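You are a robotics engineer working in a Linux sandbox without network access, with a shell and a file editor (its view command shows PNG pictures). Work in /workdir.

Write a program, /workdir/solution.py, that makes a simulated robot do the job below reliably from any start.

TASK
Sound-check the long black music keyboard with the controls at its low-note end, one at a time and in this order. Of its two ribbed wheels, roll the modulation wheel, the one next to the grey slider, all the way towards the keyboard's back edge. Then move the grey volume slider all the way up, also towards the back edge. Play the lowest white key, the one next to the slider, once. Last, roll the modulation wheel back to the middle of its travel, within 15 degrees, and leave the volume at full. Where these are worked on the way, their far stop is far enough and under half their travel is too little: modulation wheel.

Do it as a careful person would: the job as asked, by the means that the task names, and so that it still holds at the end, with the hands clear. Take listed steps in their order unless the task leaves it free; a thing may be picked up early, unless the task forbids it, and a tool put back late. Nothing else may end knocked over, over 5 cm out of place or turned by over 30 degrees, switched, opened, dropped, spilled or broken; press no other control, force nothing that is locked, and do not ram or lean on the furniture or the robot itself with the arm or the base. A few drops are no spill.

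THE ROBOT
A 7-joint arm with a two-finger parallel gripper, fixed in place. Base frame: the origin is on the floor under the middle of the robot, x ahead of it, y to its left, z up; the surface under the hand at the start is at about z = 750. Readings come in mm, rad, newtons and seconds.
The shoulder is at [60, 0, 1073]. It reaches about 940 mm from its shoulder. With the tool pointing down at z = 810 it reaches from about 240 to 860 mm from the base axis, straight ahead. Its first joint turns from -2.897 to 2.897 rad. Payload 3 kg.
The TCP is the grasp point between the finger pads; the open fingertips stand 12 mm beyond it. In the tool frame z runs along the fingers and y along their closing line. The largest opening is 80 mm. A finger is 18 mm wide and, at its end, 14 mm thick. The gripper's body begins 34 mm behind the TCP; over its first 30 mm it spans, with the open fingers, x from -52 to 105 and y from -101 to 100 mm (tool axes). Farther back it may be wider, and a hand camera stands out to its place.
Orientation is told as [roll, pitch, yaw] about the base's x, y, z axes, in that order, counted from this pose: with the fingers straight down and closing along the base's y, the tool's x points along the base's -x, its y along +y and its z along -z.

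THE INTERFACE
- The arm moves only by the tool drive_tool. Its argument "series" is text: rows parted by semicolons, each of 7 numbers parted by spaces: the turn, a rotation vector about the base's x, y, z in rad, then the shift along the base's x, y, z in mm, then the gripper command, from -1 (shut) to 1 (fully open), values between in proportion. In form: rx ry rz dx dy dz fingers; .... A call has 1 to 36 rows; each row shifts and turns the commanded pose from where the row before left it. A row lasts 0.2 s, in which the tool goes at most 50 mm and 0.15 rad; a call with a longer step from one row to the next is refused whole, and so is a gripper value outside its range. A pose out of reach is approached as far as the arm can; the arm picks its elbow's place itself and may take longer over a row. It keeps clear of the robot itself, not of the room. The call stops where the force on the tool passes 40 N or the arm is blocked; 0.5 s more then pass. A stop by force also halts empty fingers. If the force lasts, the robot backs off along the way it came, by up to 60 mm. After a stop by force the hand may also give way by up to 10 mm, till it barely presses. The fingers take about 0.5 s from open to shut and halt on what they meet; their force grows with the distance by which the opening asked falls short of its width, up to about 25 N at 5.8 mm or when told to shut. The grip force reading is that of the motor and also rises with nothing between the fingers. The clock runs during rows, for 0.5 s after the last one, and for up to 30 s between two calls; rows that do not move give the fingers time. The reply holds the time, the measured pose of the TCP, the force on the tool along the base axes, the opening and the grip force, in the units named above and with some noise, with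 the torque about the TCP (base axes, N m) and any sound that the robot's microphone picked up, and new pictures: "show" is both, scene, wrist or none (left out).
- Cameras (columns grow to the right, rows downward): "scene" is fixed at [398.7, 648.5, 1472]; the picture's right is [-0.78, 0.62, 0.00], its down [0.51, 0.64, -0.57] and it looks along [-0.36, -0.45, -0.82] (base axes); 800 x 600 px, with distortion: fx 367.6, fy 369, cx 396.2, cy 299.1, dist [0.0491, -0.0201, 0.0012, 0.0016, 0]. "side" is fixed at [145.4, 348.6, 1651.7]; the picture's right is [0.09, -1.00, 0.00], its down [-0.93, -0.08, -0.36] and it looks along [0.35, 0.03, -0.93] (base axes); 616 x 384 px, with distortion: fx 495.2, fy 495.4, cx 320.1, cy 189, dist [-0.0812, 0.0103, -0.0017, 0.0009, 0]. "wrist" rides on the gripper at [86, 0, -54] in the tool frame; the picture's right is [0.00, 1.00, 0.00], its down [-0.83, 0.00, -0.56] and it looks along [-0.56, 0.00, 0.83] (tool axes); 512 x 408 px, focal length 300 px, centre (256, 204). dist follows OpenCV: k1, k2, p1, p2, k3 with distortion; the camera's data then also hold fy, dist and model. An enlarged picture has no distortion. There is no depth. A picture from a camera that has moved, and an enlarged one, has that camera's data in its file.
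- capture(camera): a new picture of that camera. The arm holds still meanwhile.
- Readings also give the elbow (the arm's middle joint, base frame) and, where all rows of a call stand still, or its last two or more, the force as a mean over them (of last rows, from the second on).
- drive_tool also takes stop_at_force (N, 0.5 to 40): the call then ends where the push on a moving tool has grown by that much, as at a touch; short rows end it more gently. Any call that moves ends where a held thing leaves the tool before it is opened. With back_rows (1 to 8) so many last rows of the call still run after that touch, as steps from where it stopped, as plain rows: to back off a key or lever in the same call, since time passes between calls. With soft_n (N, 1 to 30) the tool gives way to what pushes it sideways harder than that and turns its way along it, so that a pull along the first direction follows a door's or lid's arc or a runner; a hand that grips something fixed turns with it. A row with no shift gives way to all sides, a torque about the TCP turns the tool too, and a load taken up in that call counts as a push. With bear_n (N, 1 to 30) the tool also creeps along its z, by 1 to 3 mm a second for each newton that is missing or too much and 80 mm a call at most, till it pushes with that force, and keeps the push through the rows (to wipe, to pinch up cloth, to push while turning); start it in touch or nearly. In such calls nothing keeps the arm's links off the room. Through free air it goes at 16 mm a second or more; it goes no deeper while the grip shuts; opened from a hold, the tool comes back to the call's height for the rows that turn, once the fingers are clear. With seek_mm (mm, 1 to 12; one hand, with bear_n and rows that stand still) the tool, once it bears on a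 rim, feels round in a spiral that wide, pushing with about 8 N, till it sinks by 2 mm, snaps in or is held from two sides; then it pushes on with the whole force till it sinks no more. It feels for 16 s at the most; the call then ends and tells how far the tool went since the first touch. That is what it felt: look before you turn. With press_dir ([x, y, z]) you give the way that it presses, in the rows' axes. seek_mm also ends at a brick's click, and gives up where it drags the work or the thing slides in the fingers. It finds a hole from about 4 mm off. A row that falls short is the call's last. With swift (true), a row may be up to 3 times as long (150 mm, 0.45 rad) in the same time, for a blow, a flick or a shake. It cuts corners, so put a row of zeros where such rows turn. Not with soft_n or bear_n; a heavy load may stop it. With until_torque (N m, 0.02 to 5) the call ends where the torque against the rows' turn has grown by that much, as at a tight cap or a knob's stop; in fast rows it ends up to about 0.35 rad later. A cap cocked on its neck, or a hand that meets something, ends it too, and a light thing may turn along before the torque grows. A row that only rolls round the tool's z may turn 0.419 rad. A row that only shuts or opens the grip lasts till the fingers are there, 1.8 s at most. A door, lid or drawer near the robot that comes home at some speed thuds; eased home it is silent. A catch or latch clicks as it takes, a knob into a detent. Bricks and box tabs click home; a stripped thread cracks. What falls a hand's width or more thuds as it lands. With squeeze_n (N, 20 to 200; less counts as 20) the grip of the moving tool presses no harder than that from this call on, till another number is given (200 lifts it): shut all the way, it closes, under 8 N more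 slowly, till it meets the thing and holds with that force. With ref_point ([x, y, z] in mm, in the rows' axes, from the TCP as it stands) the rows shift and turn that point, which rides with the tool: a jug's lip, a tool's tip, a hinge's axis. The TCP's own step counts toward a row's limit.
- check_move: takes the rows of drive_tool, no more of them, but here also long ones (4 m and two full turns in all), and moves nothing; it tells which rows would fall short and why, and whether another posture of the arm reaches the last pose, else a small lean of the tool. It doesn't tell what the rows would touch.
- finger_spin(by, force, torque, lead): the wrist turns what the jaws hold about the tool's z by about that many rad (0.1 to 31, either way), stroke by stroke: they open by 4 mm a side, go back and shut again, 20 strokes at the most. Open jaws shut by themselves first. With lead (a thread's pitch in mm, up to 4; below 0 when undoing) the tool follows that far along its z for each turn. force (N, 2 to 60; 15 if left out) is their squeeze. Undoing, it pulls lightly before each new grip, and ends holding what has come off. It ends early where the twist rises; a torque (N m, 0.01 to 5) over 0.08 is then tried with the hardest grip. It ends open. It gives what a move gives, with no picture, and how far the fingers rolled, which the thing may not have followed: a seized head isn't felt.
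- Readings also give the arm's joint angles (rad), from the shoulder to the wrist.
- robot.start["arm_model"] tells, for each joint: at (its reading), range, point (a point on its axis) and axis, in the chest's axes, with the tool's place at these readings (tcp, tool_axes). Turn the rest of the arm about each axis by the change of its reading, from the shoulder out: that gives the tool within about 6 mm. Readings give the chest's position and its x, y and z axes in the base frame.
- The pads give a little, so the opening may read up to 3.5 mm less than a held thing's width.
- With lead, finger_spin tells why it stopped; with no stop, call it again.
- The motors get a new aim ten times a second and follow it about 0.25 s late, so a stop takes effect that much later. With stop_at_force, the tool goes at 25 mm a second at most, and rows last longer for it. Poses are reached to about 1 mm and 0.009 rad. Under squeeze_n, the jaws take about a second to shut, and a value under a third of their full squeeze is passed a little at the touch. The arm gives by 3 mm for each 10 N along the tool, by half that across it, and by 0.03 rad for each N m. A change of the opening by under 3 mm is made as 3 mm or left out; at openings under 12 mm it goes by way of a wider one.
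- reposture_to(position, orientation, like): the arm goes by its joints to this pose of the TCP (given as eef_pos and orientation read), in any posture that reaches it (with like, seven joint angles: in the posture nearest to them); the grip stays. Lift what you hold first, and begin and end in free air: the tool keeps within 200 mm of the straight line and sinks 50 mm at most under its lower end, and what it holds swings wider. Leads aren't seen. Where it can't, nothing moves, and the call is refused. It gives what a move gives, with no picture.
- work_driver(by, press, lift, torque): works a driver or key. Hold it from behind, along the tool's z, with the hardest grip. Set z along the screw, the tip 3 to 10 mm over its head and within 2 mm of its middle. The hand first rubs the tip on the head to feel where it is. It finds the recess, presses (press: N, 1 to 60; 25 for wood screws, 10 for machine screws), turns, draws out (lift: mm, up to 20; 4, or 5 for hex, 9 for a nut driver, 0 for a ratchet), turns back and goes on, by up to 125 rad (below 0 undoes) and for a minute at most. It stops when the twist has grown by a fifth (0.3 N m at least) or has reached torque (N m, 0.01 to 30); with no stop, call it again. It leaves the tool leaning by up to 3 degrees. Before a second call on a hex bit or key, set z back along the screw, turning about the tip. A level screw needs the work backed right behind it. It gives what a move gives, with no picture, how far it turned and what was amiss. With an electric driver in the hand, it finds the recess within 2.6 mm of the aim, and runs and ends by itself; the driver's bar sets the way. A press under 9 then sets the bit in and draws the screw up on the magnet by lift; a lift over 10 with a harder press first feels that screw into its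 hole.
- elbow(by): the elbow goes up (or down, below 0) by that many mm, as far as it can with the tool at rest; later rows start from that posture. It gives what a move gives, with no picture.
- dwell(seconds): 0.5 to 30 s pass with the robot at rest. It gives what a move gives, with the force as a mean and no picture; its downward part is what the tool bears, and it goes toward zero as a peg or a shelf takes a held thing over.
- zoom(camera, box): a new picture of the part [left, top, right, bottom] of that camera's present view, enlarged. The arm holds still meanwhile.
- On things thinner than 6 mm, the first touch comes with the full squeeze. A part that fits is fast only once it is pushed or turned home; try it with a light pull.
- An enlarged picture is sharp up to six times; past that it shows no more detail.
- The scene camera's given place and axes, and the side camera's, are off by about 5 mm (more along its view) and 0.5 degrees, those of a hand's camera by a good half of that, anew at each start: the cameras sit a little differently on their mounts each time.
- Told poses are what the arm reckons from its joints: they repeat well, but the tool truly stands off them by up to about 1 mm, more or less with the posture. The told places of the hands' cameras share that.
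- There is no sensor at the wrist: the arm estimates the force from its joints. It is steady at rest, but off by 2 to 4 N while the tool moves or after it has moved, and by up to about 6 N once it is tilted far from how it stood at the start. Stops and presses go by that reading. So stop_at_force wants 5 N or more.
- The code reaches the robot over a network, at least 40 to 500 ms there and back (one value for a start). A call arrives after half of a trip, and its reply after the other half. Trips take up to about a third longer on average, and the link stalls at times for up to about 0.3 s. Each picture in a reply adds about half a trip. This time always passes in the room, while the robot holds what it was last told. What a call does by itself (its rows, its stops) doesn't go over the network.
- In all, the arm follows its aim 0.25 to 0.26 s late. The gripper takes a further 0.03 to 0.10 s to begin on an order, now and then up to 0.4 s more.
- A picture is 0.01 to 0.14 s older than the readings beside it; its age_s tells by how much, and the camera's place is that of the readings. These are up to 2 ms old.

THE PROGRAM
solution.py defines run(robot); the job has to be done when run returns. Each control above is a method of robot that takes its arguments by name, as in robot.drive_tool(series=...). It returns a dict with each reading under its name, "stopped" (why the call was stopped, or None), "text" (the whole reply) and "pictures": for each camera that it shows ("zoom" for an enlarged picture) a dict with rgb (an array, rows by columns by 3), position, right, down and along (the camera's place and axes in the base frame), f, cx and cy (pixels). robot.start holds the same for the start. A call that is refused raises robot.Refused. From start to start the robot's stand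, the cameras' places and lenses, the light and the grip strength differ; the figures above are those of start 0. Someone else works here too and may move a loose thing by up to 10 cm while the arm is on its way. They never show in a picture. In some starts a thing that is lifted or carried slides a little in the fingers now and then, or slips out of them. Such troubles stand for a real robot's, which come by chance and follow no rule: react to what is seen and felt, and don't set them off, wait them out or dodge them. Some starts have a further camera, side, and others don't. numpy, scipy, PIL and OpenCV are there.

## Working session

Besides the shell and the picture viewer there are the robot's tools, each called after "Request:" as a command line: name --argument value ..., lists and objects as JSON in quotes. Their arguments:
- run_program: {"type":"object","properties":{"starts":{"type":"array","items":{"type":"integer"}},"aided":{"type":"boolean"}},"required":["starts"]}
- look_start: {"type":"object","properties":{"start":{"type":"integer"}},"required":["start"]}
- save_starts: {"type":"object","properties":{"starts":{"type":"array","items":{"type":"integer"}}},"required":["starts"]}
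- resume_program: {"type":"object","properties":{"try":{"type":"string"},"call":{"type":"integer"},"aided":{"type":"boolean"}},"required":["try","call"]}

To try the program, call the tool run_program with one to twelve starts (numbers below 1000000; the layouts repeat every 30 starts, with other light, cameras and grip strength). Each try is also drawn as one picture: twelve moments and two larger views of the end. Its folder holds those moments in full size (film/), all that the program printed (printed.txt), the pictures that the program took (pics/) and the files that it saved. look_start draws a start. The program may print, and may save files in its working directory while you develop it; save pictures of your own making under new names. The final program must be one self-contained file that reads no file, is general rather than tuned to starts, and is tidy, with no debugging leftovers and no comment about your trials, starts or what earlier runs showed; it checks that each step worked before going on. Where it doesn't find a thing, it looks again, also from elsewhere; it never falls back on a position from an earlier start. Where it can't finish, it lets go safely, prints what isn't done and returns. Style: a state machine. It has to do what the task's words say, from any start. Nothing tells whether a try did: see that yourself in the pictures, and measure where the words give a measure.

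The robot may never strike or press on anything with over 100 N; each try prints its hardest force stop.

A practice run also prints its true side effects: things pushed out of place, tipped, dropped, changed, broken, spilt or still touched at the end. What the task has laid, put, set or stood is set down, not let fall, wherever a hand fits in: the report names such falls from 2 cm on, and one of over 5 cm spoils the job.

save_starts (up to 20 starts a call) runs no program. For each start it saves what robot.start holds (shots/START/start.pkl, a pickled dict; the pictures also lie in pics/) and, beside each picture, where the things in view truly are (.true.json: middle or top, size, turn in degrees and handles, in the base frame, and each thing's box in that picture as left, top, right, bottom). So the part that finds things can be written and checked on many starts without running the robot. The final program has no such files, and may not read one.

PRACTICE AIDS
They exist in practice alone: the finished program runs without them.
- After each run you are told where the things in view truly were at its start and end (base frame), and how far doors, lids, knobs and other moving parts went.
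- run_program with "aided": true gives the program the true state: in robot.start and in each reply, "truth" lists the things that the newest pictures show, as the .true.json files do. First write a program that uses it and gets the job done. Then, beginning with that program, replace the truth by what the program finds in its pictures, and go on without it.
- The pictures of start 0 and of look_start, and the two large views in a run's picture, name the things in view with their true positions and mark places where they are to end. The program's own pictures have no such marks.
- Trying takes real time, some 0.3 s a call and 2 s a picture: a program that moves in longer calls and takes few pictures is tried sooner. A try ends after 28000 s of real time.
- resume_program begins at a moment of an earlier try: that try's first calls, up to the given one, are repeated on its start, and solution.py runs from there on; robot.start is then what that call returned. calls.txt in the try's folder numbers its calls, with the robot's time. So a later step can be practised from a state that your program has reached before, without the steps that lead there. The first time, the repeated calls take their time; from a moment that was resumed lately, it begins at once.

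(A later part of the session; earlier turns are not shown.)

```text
truly, parts that move: modulation wheel turns from 0 (shut) to 80 (open) degrees: -0 at the start, -0 to 80 on the way, 40.2 at the end; volume slider slides from 0 (shut) to 44 (open) mm: 22 at the start, 22 to 44 on the way, 44 at the end; first octave c key turns from 0 (shut) to 3 (open) degrees: -0 at the start, -0 to 3.4 on the way, -0 at the end; first octave d key turns from 0 (shut) to 3 (open) degrees: -0 at the start, -0 to -0 on the way, -0 at the end; first octave e key turns from 0 (shut) to 3 (open) degrees: -0 at the start, -0 to -0 on the way, -0 at the end; first octave f key turns from 0 (shut) to 3 (open) degrees: -0 at the start, -0 to -0 on the way, -0 at the end; first octave g key turns from 0 (shut) to 3 (open) degrees: -0 at the start, -0 to -0 on the way, -0 at the end; pitch wheel turns from -40 (shut) to 40 (open) degrees: -0 at the start, -0 to -0 on the way, -0 at the end
Sound check done; the wheel is 0 degrees off its middle.

start 333349: the program ran to its end; ended at 166 s after 57 calls; force stops 0; side effects: none; picture: runs/018_start333349/film.png
truly, at the start (base frame, mm): modulation wheel middle [531.0, 396.0, 790.0], turned to -0.0 degrees (shut 0.0, open 80.0); volume slider middle [553.0, 374.0, 813.0], slid to 22.0 (shut 0.0, open 44.0); first octave c key middle [583.0, 358.0, 799.0], turned to -0.0 degrees (shut 0.0, open 3.0); first octave b key middle [690.0, 254.0, 799.0], turned to -0.0 degrees (shut 0.0, open 3.0); first octave a key middle [672.0, 273.0, 799.0], turned to -0.0 degrees (shut 0.0, open 3.0); second octave c key middle [705.0, 242.0, 799.0], turned to -0.0 degrees (shut 0.0, open 3.0); first octave g key middle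 [654.0, 291.0, 799.0], turned to -0.0 degrees (shut 0.0, open 3.0); second octave d key middle [724.0, 224.0, 799.0], turned to -0.0 degrees (shut 0.0, open 3.0); first octave f key middle [634.0, 307.0, 799.0], turned to -0.0 degrees (shut 0.0, open 3.0); second octave e key middle [742.0, 205.0, 799.0], turned to -0.0 degrees (shut 0.0, open 3.0); first octave e key middle [621.0, 322.0, 799.0], turned to -0.0 degrees (shut 0.0, open 3.0); second octave f key middle [755.0, 191.0, 799.0], turned to -0.0 degrees (shut 0.0, open 3.0); first octave d key middle [603.0, 341.0, 799.0], turned to -0.0 degrees (shut 0.0, open 3.0); second octave g key middle [775.0, 174.0, 799.0], turned to -0.0 degrees (shut 0.0, open 3.0); first octave a sharp key middle [705.0, 286.0, 804.0], turned to -0.0 degrees (shut 0.0, open 3.0); first octave g sharp key middle [685.0, 305.0, 804.0], turned to -0.0 degrees (shut 0.0, open 3.0)
truly, at the end (base frame, mm): modulation wheel middle [531.0, 397.0, 790.0], turned to 39.4 degrees (shut 0.0, open 80.0); volume slider middle [568.0, 389.0, 813.0], slid to 44.0 (shut 0.0, open 44.0); first octave c key middle [583.0, 358.0, 799.0], turned to -0.0 degrees (shut 0.0, open 3.0); first octave c sharp key middle [614.0, 373.0, 804.0], turned to -0.0 degrees (shut 0.0, open 3.0); midi keyboard power switch middle [595.0, 418.0, 808.0], turned to 10.0 degrees (shut -10.0, open 10.0); first octave d key middle [603.0, 341.0, 799.0], turned to -0.0 degrees (shut 0.0, open 3.0); first octave d sharp key middle [635.0, 353.0, 804.0], turned to -0.0 degrees (shut 0.0, open 3.0); octave up button middle [572.0, 440.0, 807.0], slid to -0.0 (shut 0.0, open 2.0); first octave e key middle [621.0, 322.0, 799.0], turned to -0.0 degrees (shut 0.0, open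 3.0); octave down button middle [551.0, 461.0, 807.0], slid to -0.0 (shut 0.0, open 2.0); first octave f key middle [634.0, 307.0, 799.0], turned to -0.0 degrees (shut 0.0, open 3.0); first octave f sharp key middle [665.0, 324.0, 804.0], turned to -0.0 degrees (shut 0.0, open 3.0); pitch wheel middle [509.0, 417.0, 790.0], turned to -0.0 degrees (shut -40.0, open 40.0); first octave g key middle [654.0, 291.0, 799.0], turned to -0.0 degrees (shut 0.0, open 3.0); first octave g sharp key middle [685.0, 305.0, 804.0], turned to -0.0 degrees (shut 0.0, open 3.0); first octave a key middle [672.0, 273.0, 799.0], turned to -0.0 degrees (shut 0.0, open 3.0)
truly, parts that move: modulation wheel turns from 0 (shut) to 80 (open) degrees: -0 at the start, -0 to 80 on the way, 39.4 at the end; volume slider slides from 0 (shut) to 44 (open) mm: 22 at the start, 22 to 44 on the way, 44 at the end; first octave c key turns from 0 (shut) to 3 (open) degrees: -0 at the start, -0 to 3.4 on the way, -0 at the end; first octave b key turns from 0 (shut) to 3 (open) degrees: -0 at the start, -0 to -0 on the way, -0 at the end; first octave a key turns from 0 (shut) to 3 (open) degrees: -0 at the start, -0 to -0 on the way, -0 at the end; second octave c key turns from 0 (shut) to 3 (open) degrees: -0 at the start, -0 to -0 on the way, -0 at the end; first octave g key turns from 0 (shut) to 3 (open) degrees: -0 at the start, -0 to -0 on the way, -0 at the end; second octave d key turns from 0 (shut) to 3 (open) degrees: -0 at the start, -0 to -0 on the way, -0 at the end
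Sound check done; the wheel is 0 degrees off its middle.

start 8126: the program ran to its end; ended at 154 s after 56 calls; force stops 0; side effects: none; picture: runs/018_start8126/film.png
truly, at the start (base frame, mm): modulation wheel middle [495.0, 432.0, 790.0], turned to -0.0 degrees (shut 0.0, open 80.0); volume slider middle [518.0, 409.0, 813.0], slid to 22.0 (shut 0.0, open 44.0); first octave c key middle [548.0, 393.0, 799.0], turned to -0.0 degrees (shut 0.0, open 3.0); second octave f key middle [720.0, 226.0, 799.0], turned to -0.0 degrees (shut 0.0, open 3.0); second octave e key middle [707.0, 241.0, 799.0], turned to -0.0 degrees (shut 0.0, open 3.0); second octave d key middle [689.0, 260.0, 799.0], turned to -0.0 degrees (shut 0.0, open 3.0); second octave g key middle [739.0, 210.0, 799.0], turned to -0.0 degrees (shut 0.0, open 3.0); second octave c key middle [669.0, 277.0, 799.0], turned to -0.0 degrees (shut 0.0, open 3.0); second octave a key middle [758.0, 192.0, 799.0], turned to -0.0 degrees (shut 0.0, open 3.0); first octave b key middle [654.0, 289.0, 799.0], turned to -0.0 degrees (shut 0.0, open 3.0); second octave b key middle [775.0, 173.0, 799.0], turned to -0.0 degrees (shut 0.0, open 3.0); first octave a key middle [637.0, 308.0, 799.0], turned to -0.0 degrees (shut 0.0, open 3.0); third octave c key middle [790.0, 161.0, 799.0], turned to -0.0 degrees (shut 0.0, open 3.0); first octave g key middle [618.0, 326.0, 799.0], turned to -0.0 degrees (shut 0.0, open 3.0); second octave d sharp key middle [721.0, 272.0, 804.0], turned to -0.0 degrees (shut 0.0, open 3.0); second octave f sharp key middle [751.0, 243.0, 804.0], turned to -0.0 degrees (shut 0.0, open 3.0)
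truly, at the end (base frame, mm): modulation wheel middle [495.0, 432.0, 790.0], turned to 39.2 degrees (shut 0.0, open 80.0); volume slider middle [533.0, 425.0, 813.0], slid to 44.0 (shut 0.0, open 44.0); first octave c key middle [548.0, 393.0, 799.0], turned to -0.0 degrees (shut 0.0, open 3.0); first octave c sharp key middle [579.0, 408.0, 804.0], turned to -0.0 degrees (shut 0.0, open 3.0); midi keyboard power switch middle [560.0, 453.0, 808.0], turned to 10.0 degrees (shut -10.0, open 10.0); first octave d key middle [568.0, 376.0, 799.0], turned to -0.0 degrees (shut 0.0, open 3.0); first octave d sharp key middle [600.0, 388.0, 804.0], turned to -0.0 degrees (shut 0.0, open 3.0); octave up button middle [537.0, 475.0, 807.0], slid to -0.0 (shut 0.0, open 2.0); first octave e key middle [586.0, 357.0, 799.0], turned to -0.0 degrees (shut 0.0, open 3.0); octave down button middle [515.0, 496.0, 807.0], slid to -0.0 (shut 0.0, open 2.0); first octave f key middle [599.0, 342.0, 799.0], turned to -0.0 degrees (shut 0.0, open 3.0); first octave f sharp key middle [630.0, 359.0, 804.0], turned to -0.0 degrees (shut 0.0, open 3.0); pitch wheel middle [474.0, 453.0, 790.0], turned to -0.0 degrees (shut -40.0, open 40.0); first octave g key middle [618.0, 326.0, 799.0], turned to -0.0 degrees (shut 0.0, open 3.0); first octave g sharp key middle [650.0, 340.0, 804.0], turned to -0.0 degrees (shut 0.0, open 3.0); first octave a key middle [637.0, 308.0, 799.0], turned to -0.0 degrees (shut 0.0, open 3.0)
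truly, parts that move: modulation wheel turns from 0 (shut) to 80 (open) degrees: -0 at the start, -0 to 80 on the way, 39.2 at the end; volume slider slides from 0 (shut) to 44 (open) mm: 22 at the start, 22 to 44 on the way, 44 at the end; first octave c key turns from 0 (shut) to 3 (open) degrees: -0 at the start, -0 to 3.4 on the way, -0 at the end; second octave f key turns from 0 (shut) to 3 (open) degrees: -0 at the start, -0 to -0 on the way, -0 at the end; second octave e key turns from 0 (shut) to 3 (open) degrees: -0 at the start, -0 to -0 on the way, -0 at the end; second octave d key turns from 0 (shut) to 3 (open) degrees: -0 at the start, -0 to -0 on the way, -0 at the end; second octave g key turns from 0 (shut) to 3 (open) degrees: -0 at the start, -0 to -0 on the way, -0 at the end; second octave c key turns from 0 (shut) to 3 (open) degrees: -0 at the start, -0 to -0 on the way, -0 at the end
Sound check done; the wheel is 1 degrees off its middle.

start 54327: the program ran to its end; ended at 163 s after 57 calls; force stops 0; side effects: none; picture: runs/018_start54327/film.png
truly, at the start (base frame, mm): modulation wheel middle [495.0, 432.0, 790.0], turned to -0.0 degrees (shut 0.0, open 80.0); volume slider middle [518.0, 409.0, 813.0], slid to 22.0 (shut 0.0, open 44.0); first octave c key middle [548.0, 393.0, 799.0], turned to -0.0 degrees (shut 0.0, open 3.0)
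truly, at the end (base frame, mm): modulation wheel middle [495.0, 432.0, 790.0], turned to 40.3 degrees (shut 0.0, open 80.0); volume slider middle [533.0, 425.0, 813.0], slid to 44.0 (shut 0.0, open 44.0); first octave c key middle [548.0, 393.0, 799.0], turned to -0.0 degrees (shut 0.0, open 3.0); first octave c sharp key middle [579.0, 408.0, 804.0], turned to -0.0 degrees (shut 0.0, open 3.0); midi keyboard power switch middle [560.0, 453.0, 808.0], turned to 10.0 degrees (shut -10.0, open 10.0); first octave d key middle [568.0, 376.0, 799.0], turned to -0.0 degrees (shut 0.0, open 3.0); first octave d sharp key middle [600.0, 388.0, 804.0], turned to -0.0 degrees (shut 0.0, open 3.0); octave up button middle [537.0, 475.0, 807.0], slid to -0.0 (shut 0.0, open 2.0); first octave e key middle [586.0, 357.0, 799.0], turned to -0.0 degrees (shut 0.0, open 3.0); first octave f key middle [599.0, 342.0, 799.0], turned to -0.0 degrees (shut 0.0, open 3.0); octave down button middle [515.0, 496.0, 807.0], slid to -0.0 (shut 0.0, open 2.0); first octave f sharp key middle [630.0, 359.0, 804.0], turned to -0.0 degrees (shut 0.0, open 3.0); pitch wheel middle [474.0, 453.0, 790.0], turned to -0.0 degrees (shut -40.0, open 40.0); first octave g key middle [618.0, 326.0, 799.0], turned to -0.0 degrees (shut 0.0, open 3.0); first octave g sharp key middle [650.0, 340.0, 804.0], turned to -0.0 degrees (shut 0.0, open 3.0); first octave a key middle [637.0, 308.0, 799.0], turned to -0.0 degrees (shut 0.0, open 3.0)
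truly, parts that move: modulation wheel turns from 0 (shut) to 80 (open) degrees: -0 at the start, -0 to 80 on the way, 40.3 at the end; volume slider slides from 0 (shut) to 44 (open) mm: 22 at the start, 22 to 44 on the way, 44 at the end; first octave c key turns from 0 (shut) to 3 (open) degrees: -0 at the start, -0 to 3.4 on the way, -0 at the end; first octave c sharp key turns from 0 (shut) to 3 (open) degrees: -0 at the start, -0 to -0 on the way, -0 at the end; midi keyboard power switch turns from -10 (shut) to 10 (open) degrees: 10 at the start, 10 to 10 on the way, 10 at the end; first octave d key turns from 0 (shut) to 3 (open) degrees: -0 at the start, -0 to -0 on the way, -0 at the end; first octave d sharp key turns from 0 (shut) to 3 (open) degrees: -0 at the start, -0 to -0 on the way, -0 at the end; octave up button slides from 0 (shut) to 2 (open) mm: -0 at the start, -0 to -0 on the way, -0 at the end
Sound check done; the wheel is 3 degrees off its middle.

start 900028: the program ran to its end; ended at 152 s after 57 calls; force stops 0; side effects: none; picture: runs/018_start900028/film.png
truly, at the start (base frame, mm): modulation wheel middle [495.0, 432.0, 790.0], turned to -0.0 degrees (shut 0.0, open 80.0); volume slider middle [518.0, 409.0, 813.0], slid to 22.0 (shut 0.0, open 44.0); first octave c key middle [548.0, 393.0, 799.0], turned to -0.0 degrees (shut 0.0, open 3.0); first octave f key middle [599.0, 342.0, 799.0], turned to -0.0 degrees (shut 0.0, open 3.0); first octave e key middle [586.0, 357.0, 799.0], turned to -0.0 degrees (shut 0.0, open 3.0); first octave g key middle [618.0, 326.0, 799.0], turned to -0.0 degrees (shut 0.0, open 3.0); first octave d key middle [568.0, 376.0, 799.0], turned to -0.0 degrees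 (shut 0.0, open 3.0); first octave a key middle [637.0, 308.0, 799.0], turned to -0.0 degrees (shut 0.0, open 3.0); first octave b key middle [654.0, 289.0, 799.0], turned to -0.0 degrees (shut 0.0, open 3.0); second octave c key middle [669.0, 277.0, 799.0], turned to -0.0 degrees (shut 0.0, open 3.0); first octave d sharp key middle [600.0, 388.0, 804.0], turned to -0.0 degrees (shut 0.0, open 3.0); first octave f sharp key middle [630.0, 359.0, 804.0], turned to -0.0 degrees (shut 0.0, open 3.0); first octave c sharp key middle [579.0, 408.0, 804.0], turned to -0.0 degrees (shut 0.0, open 3.0); first octave g sharp key middle [650.0, 340.0, 804.0], turned to -0.0 degrees (shut 0.0, open 3.0); first octave a sharp key middle [670.0, 321.0, 804.0], turned to -0.0 degrees (shut 0.0, open 3.0); second octave d key middle [689.0, 260.0, 799.0], turned to -0.0 degrees (shut 0.0, open 3.0)
truly, at the end (base frame, mm): modulation wheel middle [495.0, 432.0, 790.0], turned to 39.5 degrees (shut 0.0, open 80.0); volume slider middle [533.0, 425.0, 813.0], slid to 44.0 (shut 0.0, open 44.0); first octave c key middle [548.0, 393.0, 799.0], turned to -0.0 degrees (shut 0.0, open 3.0); first octave c sharp key middle [579.0, 408.0, 804.0], turned to -0.0 degrees (shut 0.0, open 3.0); midi keyboard power switch middle [560.0, 453.0, 808.0], turned to 10.0 degrees (shut -10.0, open 10.0); first octave d key middle [568.0, 376.0, 799.0], turned to -0.0 degrees (shut 0.0, open 3.0); first octave d sharp key middle [600.0, 388.0, 804.0], turned to -0.0 degrees (shut 0.0, open 3.0); octave up button middle [537.0, 475.0, 807.0], slid to -0.0 (shut 0.0, open 2.0); first octave e key middle [586.0, 357.0, 799.0], turned to -0.0 degrees (shut 0.0, open 3.0); octave down button middle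 [515.0, 496.0, 807.0], slid to -0.0 (shut 0.0, open 2.0); first octave f key middle [599.0, 343.0, 799.0], turned to -0.0 degrees (shut 0.0, open 3.0); first octave f sharp key middle [630.0, 359.0, 804.0], turned to -0.0 degrees (shut 0.0, open 3.0); pitch wheel middle [474.0, 453.0, 790.0], turned to -0.0 degrees (shut -40.0, open 40.0); first octave g key middle [618.0, 326.0, 799.0], turned to -0.0 degrees (shut 0.0, open 3.0); first octave g sharp key middle [650.0, 340.0, 804.0], turned to -0.0 degrees (shut 0.0, open 3.0); first octave a key middle [637.0, 308.0, 799.0], turned to -0.0 degrees (shut 0.0, open 3.0)
truly, parts that move: modulation wheel turns from 0 (shut) to 80 (open) degrees: -0 at the start, -0 to 80 on the way, 39.5 at the end; volume slider slides from 0 (shut) to 44 (open) mm: 22 at the start, 22 to 44 on the way, 44 at the end; first octave c key turns from 0 (shut) to 3 (open) degrees: -0 at the start, -0 to 3.4 on the way, -0 at the end; first octave f key turns from 0 (shut) to 3 (open) degrees: -0 at the start, -0 to -0 on the way, -0 at the end; first octave e key turns from 0 (shut) to 3 (open) degrees: -0 at the start, -0 to -0 on the way, -0 at the end; first octave g key turns from 0 (shut) to 3 (open) degrees: -0 at the start, -0 to -0 on the way, -0 at the end; first octave d key turns from 0 (shut) to 3 (open) degrees: -0 at the start, -0 to -0 on the way, -0 at the end; first octave a key turns from 0 (shut) to 3 (open) degrees: -0 at the start, -0 to -0 on the way, -0 at the end
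Sound check done; the wheel is 0 degrees off its middle.

start 4440: the program ran to its end; ended at 150 s after 57 calls; force stops 0; side effects: none; picture: runs/018_start4440/film.png
truly, at the start (base frame, mm): modulation wheel middle [460.0, 467.0, 790.0], turned to -0.0 degrees (shut 0.0, open 80.0); volume slider middle [482.0, 444.0, 813.0], slid to 22.0 (shut 0.0, open 44.0); first octave c key middle [513.0, 428.0, 799.0], turned to -0.0 degrees (shut 0.0, open 3.0); usb stick middle [275.0, 651.0, 754.0], turned 25.0 degrees; microphone receiver middle [353.0, 593.0, 754.0], turned 40.0 degrees; usb stick middle [295.0, 691.0, 754.0], turned 33.0 degrees; pitch wheel middle [438.0, 488.0, 790.0], turned to -0.0 degrees (shut -40.0, open 40.0); usb stick middle [341.0, 688.0, 754.0], turned 55.0 degrees; usb dock middle [226.0, 764.0, 764.0], turned -45.0 degrees; octave down button middle [480.0, 531.0, 807.0], slid to -0.0 (shut 0.0, open 2.0); usb stick middle [386.0, 667.0, 754.0], turned 17.0 degrees; octave up button middle [502.0, 511.0, 807.0], slid to -0.0 (shut 0.0, open 2.0); midi keyboard power switch middle [525.0, 488.0, 808.0], turned to 10.0 degrees (shut -10.0, open 10.0); microphone switch middle [401.0, 761.0, 787.0], turned to -10.0 degrees (shut -10.0, open 10.0); reader cord middle [212.0, 824.0, 754.0]; card reader middle [131.0, 838.0, 763.0], turned -45.0 degrees
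truly, at the end (base frame, mm): modulation wheel middle [460.0, 467.0, 790.0], turned to 40.3 degrees (shut 0.0, open 80.0); volume slider middle [498.0, 460.0, 813.0], slid to 44.0 (shut 0.0, open 44.0); first octave c key middle [513.0, 428.0, 799.0], turned to -0.0 degrees (shut 0.0, open 3.0); first octave c sharp key middle [544.0, 444.0, 804.0], turned to -0.0 degrees (shut 0.0, open 3.0); midi keyboard power switch middle [525.0, 488.0, 808.0], turned to 10.0 degrees (shut -10.0, open 10.0); first octave d key middle [532.0, 411.0, 799.0], turned to -0.0 degrees (shut 0.0, open 3.0); first octave d sharp key middle [564.0, 424.0, 804.0], turned to -0.0 degrees (shut 0.0, open 3.0); octave up button middle [502.0, 511.0, 807.0], slid to -0.0 (shut 0.0, open 2.0); first octave e key middle [550.0, 392.0, 799.0], turned to -0.0 degrees (shut 0.0, open 3.0); octave down button middle [480.0, 531.0, 807.0], slid to -0.0 (shut 0.0, open 2.0); first octave f key middle [563.0, 378.0, 799.0], turned to -0.0 degrees (shut 0.0, open 3.0); first octave f sharp key middle [595.0, 395.0, 804.0], turned to -0.0 degrees (shut 0.0, open 3.0); pitch wheel middle [438.0, 488.0, 790.0], turned to -0.0 degrees (shut -40.0, open 40.0); first octave g key middle [583.0, 361.0, 799.0], turned to -0.0 degrees (shut 0.0, open 3.0); first octave g sharp key middle [615.0, 376.0, 804.0], turned to -0.0 degrees (shut 0.0, open 3.0); first octave a key middle [601.0, 343.0, 799.0], turned to -0.0 degrees (shut 0.0, open 3.0)
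truly, parts that move: modulation wheel turns from 0 (shut) to 80 (open) degrees: -0 at the start, -0 to 80 on the way, 40.3 at the end; volume slider slides from 0 (shut) to 44 (open) mm: 22 at the start, 22 to 44 on the way, 44 at the end; first octave c key turns from 0 (shut) to 3 (open) degrees: -0 at the start, -0 to 3.4 on the way, -0 at the end; pitch wheel turns from -40 (shut) to 40 (open) degrees: -0 at the start, -0 to -0 on the way, -0 at the end; octave down button slides from 0 (shut) to 2 (open) mm: -0 at the start, -0 to -0 on the way, -0 at the end; octave up button slides from 0 (shut) to 2 (open) mm: -0 at the start, -0 to -0 on the way, -0 at the end; midi keyboard power switch turns from -10 (shut) to 10 (open) degrees: 10 at the start, 10 to 10 on the way, 10 at the end; microphone switch turns from -10 (shut) to 10 (open) degrees: -10 at the start, -10 to -10 on the way, -10 at the end
Sound check done; the wheel is 0 degrees off its middle.

start 70202: the program ran to its end; ended at 157 s after 58 calls; force stops 0; side effects: none; picture: runs/018_start70202/film.png
truly, at the start (base frame, mm): modulation wheel middle [495.0, 432.0, 790.0], turned to -0.0 degrees (shut 0.0, open 80.0); volume slider middle [518.0, 409.0, 813.0], slid to 22.0 (shut 0.0, open 44.0); first octave c key middle [548.0, 393.0, 799.0], turned to -0.0 degrees (shut 0.0, open 3.0); pitch wheel middle [474.0, 453.0, 790.0], turned to -0.0 degrees (shut -40.0, open 40.0); octave down button middle [515.0, 496.0, 807.0], slid to -0.0 (shut 0.0, open 2.0); octave up button middle [537.0, 475.0, 807.0], slid to -0.0 (shut 0.0, open 2.0); midi keyboard power switch middle [560.0, 453.0, 808.0], turned to 10.0 degrees (shut -10.0, open 10.0); microphone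 receiver middle [388.0, 558.0, 754.0], turned 40.0 degrees; first octave d key middle [568.0, 376.0, 799.0], turned to -0.0 degrees (shut 0.0, open 3.0); first octave c sharp key middle [579.0, 408.0, 804.0], turned to -0.0 degrees (shut 0.0, open 3.0); first octave e key middle [586.0, 357.0, 799.0], turned to -0.0 degrees (shut 0.0, open 3.0); first octave d sharp key middle [600.0, 388.0, 804.0], turned to -0.0 degrees (shut 0.0, open 3.0); first octave f key middle [599.0, 342.0, 799.0], turned to -0.0 degrees (shut 0.0, open 3.0); usb stick middle [310.0, 616.0, 754.0], turned 25.0 degrees; usb stick middle [422.0, 632.0, 754.0], turned 17.0 degrees; first octave f sharp key middle [630.0, 359.0, 804.0], turned to -0.0 degrees (shut 0.0, open 3.0)
truly, at the end (base frame, mm): modulation wheel middle [495.0, 432.0, 790.0], turned to 39.9 degrees (shut 0.0, open 80.0); volume slider middle [533.0, 425.0, 813.0], slid to 44.0 (shut 0.0, open 44.0); first octave c key middle [548.0, 393.0, 799.0], turned to -0.0 degrees (shut 0.0, open 3.0); first octave c sharp key middle [579.0, 408.0, 804.0], turned to -0.0 degrees (shut 0.0, open 3.0); midi keyboard power switch middle [560.0, 453.0, 808.0], turned to 10.0 degrees (shut -10.0, open 10.0); first octave d key middle [568.0, 376.0, 799.0], turned to -0.0 degrees (shut 0.0, open 3.0); first octave d sharp key middle [600.0, 388.0, 804.0], turned to -0.0 degrees (shut 0.0, open 3.0); octave up button middle [537.0, 475.0, 807.0], slid to -0.0 (shut 0.0, open 2.0); first octave e key middle [586.0, 357.0, 799.0], turned to -0.0 degrees (shut 0.0, open 3.0); first octave f key middle [599.0, 343.0, 799.0], turned to -0.0 degrees (shut 0.0, open 3.0); octave down button middle [515.0, 496.0, 807.0], slid to -0.0 (shut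 0.0, open 2.0); first octave f sharp key middle [630.0, 359.0, 804.0], turned to -0.0 degrees (shut 0.0, open 3.0); pitch wheel middle [474.0, 453.0, 790.0], turned to -0.0 degrees (shut -40.0, open 40.0); first octave g key middle [618.0, 326.0, 799.0], turned to -0.0 degrees (shut 0.0, open 3.0); first octave g sharp key middle [650.0, 340.0, 804.0], turned to -0.0 degrees (shut 0.0, open 3.0); first octave a key middle [637.0, 308.0, 799.0], turned to -0.0 degrees (shut 0.0, open 3.0)
truly, parts that move: modulation wheel turns from 0 (shut) to 80 (open) degrees: -0 at the start, -0 to 80 on the way, 39.9 at the end; volume slider slides from 0 (shut) to 44 (open) mm: 22 at the start, 22 to 44 on the way, 44 at the end; first octave c key turns from 0 (shut) to 3 (open) degrees: -0 at the start, -0 to 3.4 on the way, -0 at the end; pitch wheel turns from -40 (shut) to 40 (open) degrees: -0 at the start, -0 to -0 on the way, -0 at the end; octave down button slides from 0 (shut) to 2 (open) mm: -0 at the start, -0 to -0 on the way, -0 at the end; octave up button slides from 0 (shut) to 2 (open) mm: -0 at the start, -0 to -0 on the way, -0 at the end; midi keyboard power switch turns from -10 (shut) to 10 (open) degrees: 10 at the start, 10 to 10 on the way, 10 at the end; first octave d key turns from 0 (shut) to 3 (open) degrees: -0 at the start, -0 to -0 on the way, -0 at the end
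Sound check done; the wheel is 0 degrees off its middle.

start 123455: the program ran to its end; ended at 159 s after 57 calls; force stops 0; side effects: none; picture: runs/018_start123455/film.png
truly, at the start (base frame, mm): modulation wheel middle [495.0, 432.0, 790.0], turned to -0.0 degrees (shut 0.0, open 80.0); volume slider middle [518.0, 409.0, 813.0], slid to 22.0 (shut 0.0, open 44.0); first octave c key middle [548.0, 393.0, 799.0], turned to -0.0 degrees (shut 0.0, open 3.0); usb stick middle [310.0, 616.0, 754.0], turned 25.0 degrees; microphone receiver middle [388.0, 558.0, 754.0], turned 40.0 degrees; pitch wheel middle [474.0, 453.0, 790.0], turned to -0.0 degrees (shut -40.0, open 40.0); usb stick middle [330.0, 656.0, 754.0], turned 33.0 degrees; octave down button middle [515.0, 496.0, 807.0], slid to -0.0 (shut 0.0, open 2.0); usb stick middle [376.0, 653.0, 754.0], turned 55.0 degrees; usb dock middle [261.0, 728.0, 764.0], turned -45.0 degrees; octave up button middle [537.0, 475.0, 807.0], slid to -0.0 (shut 0.0, open 2.0); usb stick middle [421.0, 632.0, 754.0], turned 17.0 degrees; midi keyboard power switch middle [560.0, 453.0, 808.0], turned to 10.0 degrees (shut -10.0, open 10.0); first octave d key middle [568.0, 376.0, 799.0], turned to -0.0 degrees (shut 0.0, open 3.0)
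truly, at the end (base frame, mm): modulation wheel middle [495.0, 432.0, 790.0], turned to 39.3 degrees (shut 0.0, open 80.0); volume slider middle [533.0, 425.0, 813.0], slid to 44.0 (shut 0.0, open 44.0); first octave c key middle [548.0, 393.0, 799.0], turned to -0.0 degrees (shut 0.0, open 3.0); first octave c sharp key middle [579.0, 409.0, 804.0], turned to -0.0 degrees (shut 0.0, open 3.0); midi keyboard power switch middle [560.0, 453.0, 808.0], turned to 10.0 degrees (shut -10.0, open 10.0); first octave d key middle [568.0, 376.0, 799.0], turned to -0.0 degrees (shut 0.0, open 3.0); first octave d sharp key middle [600.0, 389.0, 804.0], turned to -0.0 degrees (shut 0.0, open 3.0); octave up button middle [537.0, 475.0, 807.0], slid to -0.0 (shut 0.0, open 2.0); first octave e key middle [586.0, 357.0, 799.0], turned to -0.0 degrees (shut 0.0, open 3.0); octave down button middle [515.0, 496.0, 807.0], slid to -0.0 (shut 0.0, open 2.0); first octave f key middle [599.0, 343.0, 799.0], turned to -0.0 degrees (shut 0.0, open 3.0); first octave f sharp key middle [630.0, 360.0, 804.0], turned to -0.0 degrees (shut 0.0, open 3.0); pitch wheel middle [474.0, 453.0, 790.0], turned to -0.0 degrees (shut -40.0, open 40.0); first octave g key middle [618.0, 326.0, 799.0], turned to -0.0 degrees (shut 0.0, open 3.0); first octave g sharp key middle [650.0, 341.0, 804.0], turned to -0.0 degrees (shut 0.0, open 3.0); first octave a key middle [637.0, 308.0, 799.0], turned to -0.0 degrees (shut 0.0, open 3.0)
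truly, parts that move: modulation wheel turns from 0 (shut) to 80 (open) degrees: -0 at the start, -0 to 80 on the way, 39.3 at the end; volume slider slides from 0 (shut) to 44 (open) mm: 22 at the start, 22 to 44 on the way, 44 at the end; first octave c key turns from 0 (shut) to 3 (open) degrees: -0 at the start, -0 to 3.4 on the way, -0 at the end; pitch wheel turns from -40 (shut) to 40 (open) degrees: -0 at the start, -0 to -0 on the way, -0 at the end; octave down button slides from 0 (shut) to 2 (open) mm: -0 at the start, -0 to -0 on the way, -0 at the end; octave up button slides from 0 (shut) to 2 (open) mm: -0 at the start, -0 to -0 on the way, -0 at the end; midi keyboard power switch turns from -10 (shut) to 10 (open) degrees: 10 at the start, 10 to 10 on the way, 10 at the end; first octave d key turns from 0 (shut) to 3 (open) degrees: -0 at the start, -0 to -0 on the way, -0 at the end
Sound check done; the wheel is 0 degrees off its middle.

start 555548: the program ran to its end; ended at 180 s after 57 calls; force stops 0; side effects: none; picture: runs/018_start555548/film.png
truly, at the start (base frame, mm): modulation wheel middle [495.0, 432.0, 790.0], turned to -0.0 degrees (shut 0.0, open 80.0); volume slider middle [518.0, 409.0, 813.0], slid to 22.0 (shut 0.0, open 44.0); first octave c key middle [548.0, 393.0, 799.0], turned to -0.0 degrees (shut 0.0, open 3.0); usb stick middle [310.0, 616.0, 754.0], turned 25.0 degrees; usb stick middle [330.0, 656.0, 754.0], turned 33.0 degrees; microphone receiver middle [388.0, 558.0, 754.0], turned 40.0 degrees; usb dock middle [262.0, 728.0, 764.0], turned -45.0 degrees; usb stick middle [376.0, 653.0, 754.0], turned 55.0 degrees; pitch wheel middle [474.0, 453.0, 790.0], turned to -0.0 degrees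 (shut -40.0, open 40.0); card reader middle [166.0, 803.0, 763.0], turned -45.0 degrees; usb stick middle [422.0, 632.0, 754.0], turned 17.0 degrees; reader cord middle [247.0, 789.0, 754.0]; octave down button middle [515.0, 496.0, 807.0], slid to -0.0 (shut 0.0, open 2.0)
truly, at the end (base frame, mm): modulation wheel middle [495.0, 432.0, 790.0], turned to 40.6 degrees (shut 0.0, open 80.0); volume slider middle [533.0, 425.0, 813.0], slid to 44.0 (shut 0.0, open 44.0); first octave c key middle [548.0, 393.0, 799.0], turned to -0.0 degrees (shut 0.0, open 3.0); first octave c sharp key middle [579.0, 408.0, 804.0], turned to -0.0 degrees (shut 0.0, open 3.0); midi keyboard power switch middle [560.0, 453.0, 808.0], turned to 10.0 degrees (shut -10.0, open 10.0); first octave d key middle [568.0, 376.0, 799.0], turned to -0.0 degrees (shut 0.0, open 3.0); first octave d sharp key middle [600.0, 388.0, 804.0], turned to -0.0 degrees (shut 0.0, open 3.0); octave up button middle [537.0, 475.0, 807.0], slid to -0.0 (shut 0.0, open 2.0); first octave e key middle [586.0, 357.0, 799.0], turned to -0.0 degrees (shut 0.0, open 3.0); octave down button middle [515.0, 496.0, 807.0], slid to -0.0 (shut 0.0, open 2.0); first octave f key middle [599.0, 342.0, 799.0], turned to -0.0 degrees (shut 0.0, open 3.0); first octave f sharp key middle [630.0, 359.0, 804.0], turned to -0.0 degrees (shut 0.0, open 3.0); pitch wheel middle [474.0, 453.0, 790.0], turned to -0.0 degrees (shut -40.0, open 40.0); first octave g key middle [618.0, 326.0, 799.0], turned to -0.0 degrees (shut 0.0, open 3.0); first octave g sharp key middle [650.0, 340.0, 804.0], turned to -0.0 degrees (shut 0.0, open 3.0); first octave a key middle [637.0, 308.0, 799.0], turned to -0.0 degrees (shut 0.0, open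 3.0)
truly, parts that move: modulation wheel turns from 0 (shut) to 80 (open) degrees: -0 at the start, -0 to 80 on the way, 40.6 at the end; volume slider slides from 0 (shut) to 44 (open) mm: 22 at the start, 22 to 44 on the way, 44 at the end; first octave c key turns from 0 (shut) to 3 (open) degrees: -0 at the start, -0 to 3.4 on the way, -0 at the end; pitch wheel turns from -40 (shut) to 40 (open) degrees: -0 at the start, -0 to -0 on the way, -0 at the end; octave down button slides from 0 (shut) to 2 (open) mm: -0 at the start, -0 to -0 on the way, -0 at the end; first octave c sharp key turns from 0 (shut) to 3 (open) degrees: -0 at the start, -0 to -0 on the way, -0 at the end; midi keyboard power switch turns from -10 (shut) to 10 (open) degrees: 10 at the start, 10 to 10 on the way, 10 at the end; first octave d key turns from 0 (shut) to 3 (open) degrees: -0 at the start, -0 to -0 on the way, -0 at the end
Sound check done; the wheel is 1 degrees off its middle.

start 86415: the program ran to its end; ended at 162 s after 56 calls; force stops 0; side effects: none; picture: runs/018_start86415/film.png
truly, at the start (base frame, mm): modulation wheel middle [531.0, 396.0, 790.0], turned to -0.0 degrees (shut 0.0, open 80.0); volume slider middle [553.0, 374.0, 813.0], slid to 22.0 (shut 0.0, open 44.0); first octave c key middle [583.0, 358.0, 799.0], turned to -0.0 degrees (shut 0.0, open 3.0); first octave a key middle [672.0, 273.0, 799.0], turned to -0.0 degrees (shut 0.0, open 3.0); first octave g key middle [654.0, 291.0, 799.0], turned to -0.0 degrees (shut 0.0, open 3.0); first octave b key middle [690.0, 254.0, 799.0], turned to -0.0 degrees (shut 0.0, open 3.0); first octave f key middle [634.0, 307.0, 799.0], turned to -0.0 degrees (shut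 0.0, open 3.0); second octave c key middle [705.0, 242.0, 799.0], turned to -0.0 degrees (shut 0.0, open 3.0); first octave e key middle [621.0, 322.0, 799.0], turned to -0.0 degrees (shut 0.0, open 3.0); second octave d key middle [724.0, 224.0, 799.0], turned to -0.0 degrees (shut 0.0, open 3.0); first octave d key middle [603.0, 341.0, 799.0], turned to -0.0 degrees (shut 0.0, open 3.0); second octave e key middle [742.0, 205.0, 799.0], turned to -0.0 degrees (shut 0.0, open 3.0); second octave f key middle [755.0, 191.0, 799.0], turned to -0.0 degrees (shut 0.0, open 3.0); first octave g sharp key middle [685.0, 305.0, 804.0], turned to -0.0 degrees (shut 0.0, open 3.0); first octave a sharp key middle [705.0, 286.0, 804.0], turned to -0.0 degrees (shut 0.0, open 3.0); first octave f sharp key middle [665.0, 324.0, 804.0], turned to -0.0 degrees (shut 0.0, open 3.0)
truly, at the end (base frame, mm): modulation wheel middle [531.0, 397.0, 790.0], turned to 37.7 degrees (shut 0.0, open 80.0); volume slider middle [568.0, 389.0, 813.0], slid to 44.0 (shut 0.0, open 44.0); first octave c key middle [583.0, 358.0, 799.0], turned to -0.0 degrees (shut 0.0, open 3.0); first octave c sharp key middle [614.0, 373.0, 804.0], turned to -0.0 degrees (shut 0.0, open 3.0); midi keyboard power switch middle [595.0, 418.0, 808.0], turned to 10.0 degrees (shut -10.0, open 10.0); first octave d key middle [603.0, 341.0, 799.0], turned to -0.0 degrees (shut 0.0, open 3.0); first octave d sharp key middle [635.0, 353.0, 804.0], turned to -0.0 degrees (shut 0.0, open 3.0); octave up button middle [572.0, 440.0, 807.0], slid to -0.0 (shut 0.0, open 2.0); first octave e key middle [621.0, 322.0, 799.0], turned to -0.0 degrees (shut 0.0, open 3.0); octave down button middle [551.0, 461.0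, 807.0], slid to -0.0 (shut 0.0, open 2.0); first octave f key middle [634.0, 307.0, 799.0], turned to -0.0 degrees (shut 0.0, open 3.0); first octave f sharp key middle [665.0, 324.0, 804.0], turned to -0.0 degrees (shut 0.0, open 3.0); pitch wheel middle [509.0, 417.0, 790.0], turned to -0.0 degrees (shut -40.0, open 40.0); first octave g key middle [654.0, 291.0, 799.0], turned to -0.0 degrees (shut 0.0, open 3.0); first octave g sharp key middle [685.0, 305.0, 804.0], turned to -0.0 degrees (shut 0.0, open 3.0); first octave a key middle [672.0, 273.0, 799.0], turned to -0.0 degrees (shut 0.0, open 3.0)
truly, parts that move: modulation wheel turns from 0 (shut) to 80 (open) degrees: -0 at the start, -0 to 80 on the way, 37.7 at the end; volume slider slides from 0 (shut) to 44 (open) mm: 22 at the start, 22 to 44 on the way, 44 at the end; first octave c key turns from 0 (shut) to 3 (open) degrees: -0 at the start, -0 to 3.4 on the way, -0 at the end; first octave a key turns from 0 (shut) to 3 (open) degrees: -0 at the start, -0 to -0 on the way, -0 at the end; first octave g key turns from 0 (shut) to 3 (open) degrees: -0 at the start, -0 to -0 on the way, -0 at the end; first octave b key turns from 0 (shut) to 3 (open) degrees: -0 at the start, -0 to -0 on the way, -0 at the end; first octave f key turns from 0 (shut) to 3 (open) degrees: -0 at the start, -0 to -0 on the way, -0 at the end; second octave c key turns from 0 (shut) to 3 (open) degrees: -0 at the start, -0 to -0 on the way, -0 at the end
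Sound check done; the wheel is 0 degrees off its middle.
```

```bash
cd /workdir && md5sum solution.py && wc -l solution.py && ls runs | tail -15 && ls runs/018_start616 && grep -n "open(\|pickle\|truth\|imwrite\|np.load" solution.py
```

```text
c5306993f9f17557b5f919680cd394c0  solution.py
754 solution.py
016_start6
017_start21
017_start6
018_start123455
018_start1247
018_start20028
018_start333349
018_start4440
018_start54327
018_start555548
018_start616
018_start70202
018_start8126
018_start86415
018_start900028
calls.txt
film
film.png
pics
printed.txt
solution.py
```

View /workdir/runs/018_start616/film.png

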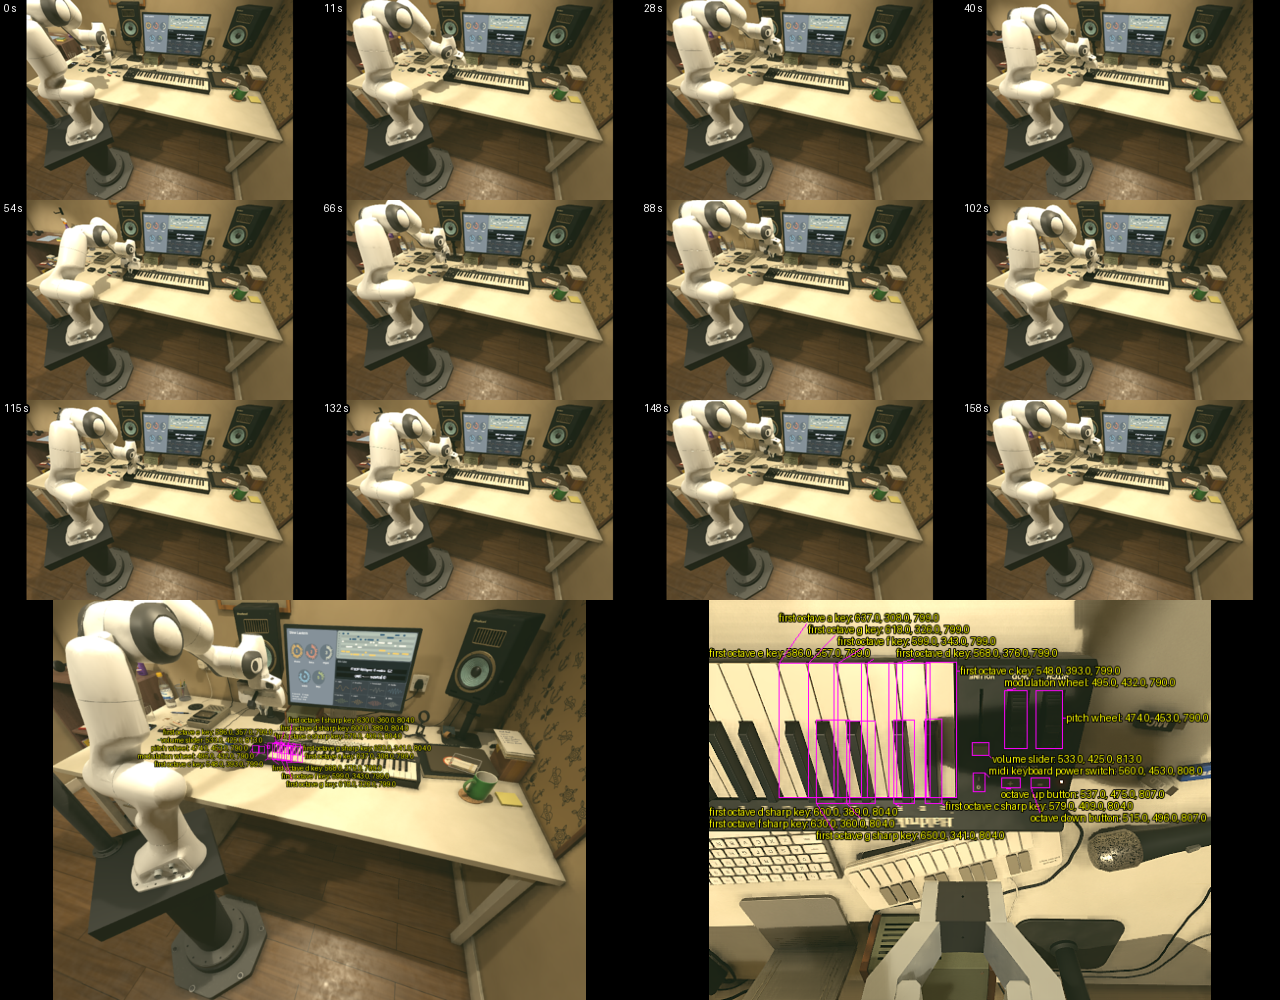

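```bash
cd /workdir && md5sum solution.py runs/018_*/solution.py | awk '{print $1}' | sort | uniq -c && cat runs/018_start616/printed.txt
```

```text
     13 c5306993f9f17557b5f919680cd394c0
Sound check done; the wheel is 0 degrees off its middle.
```

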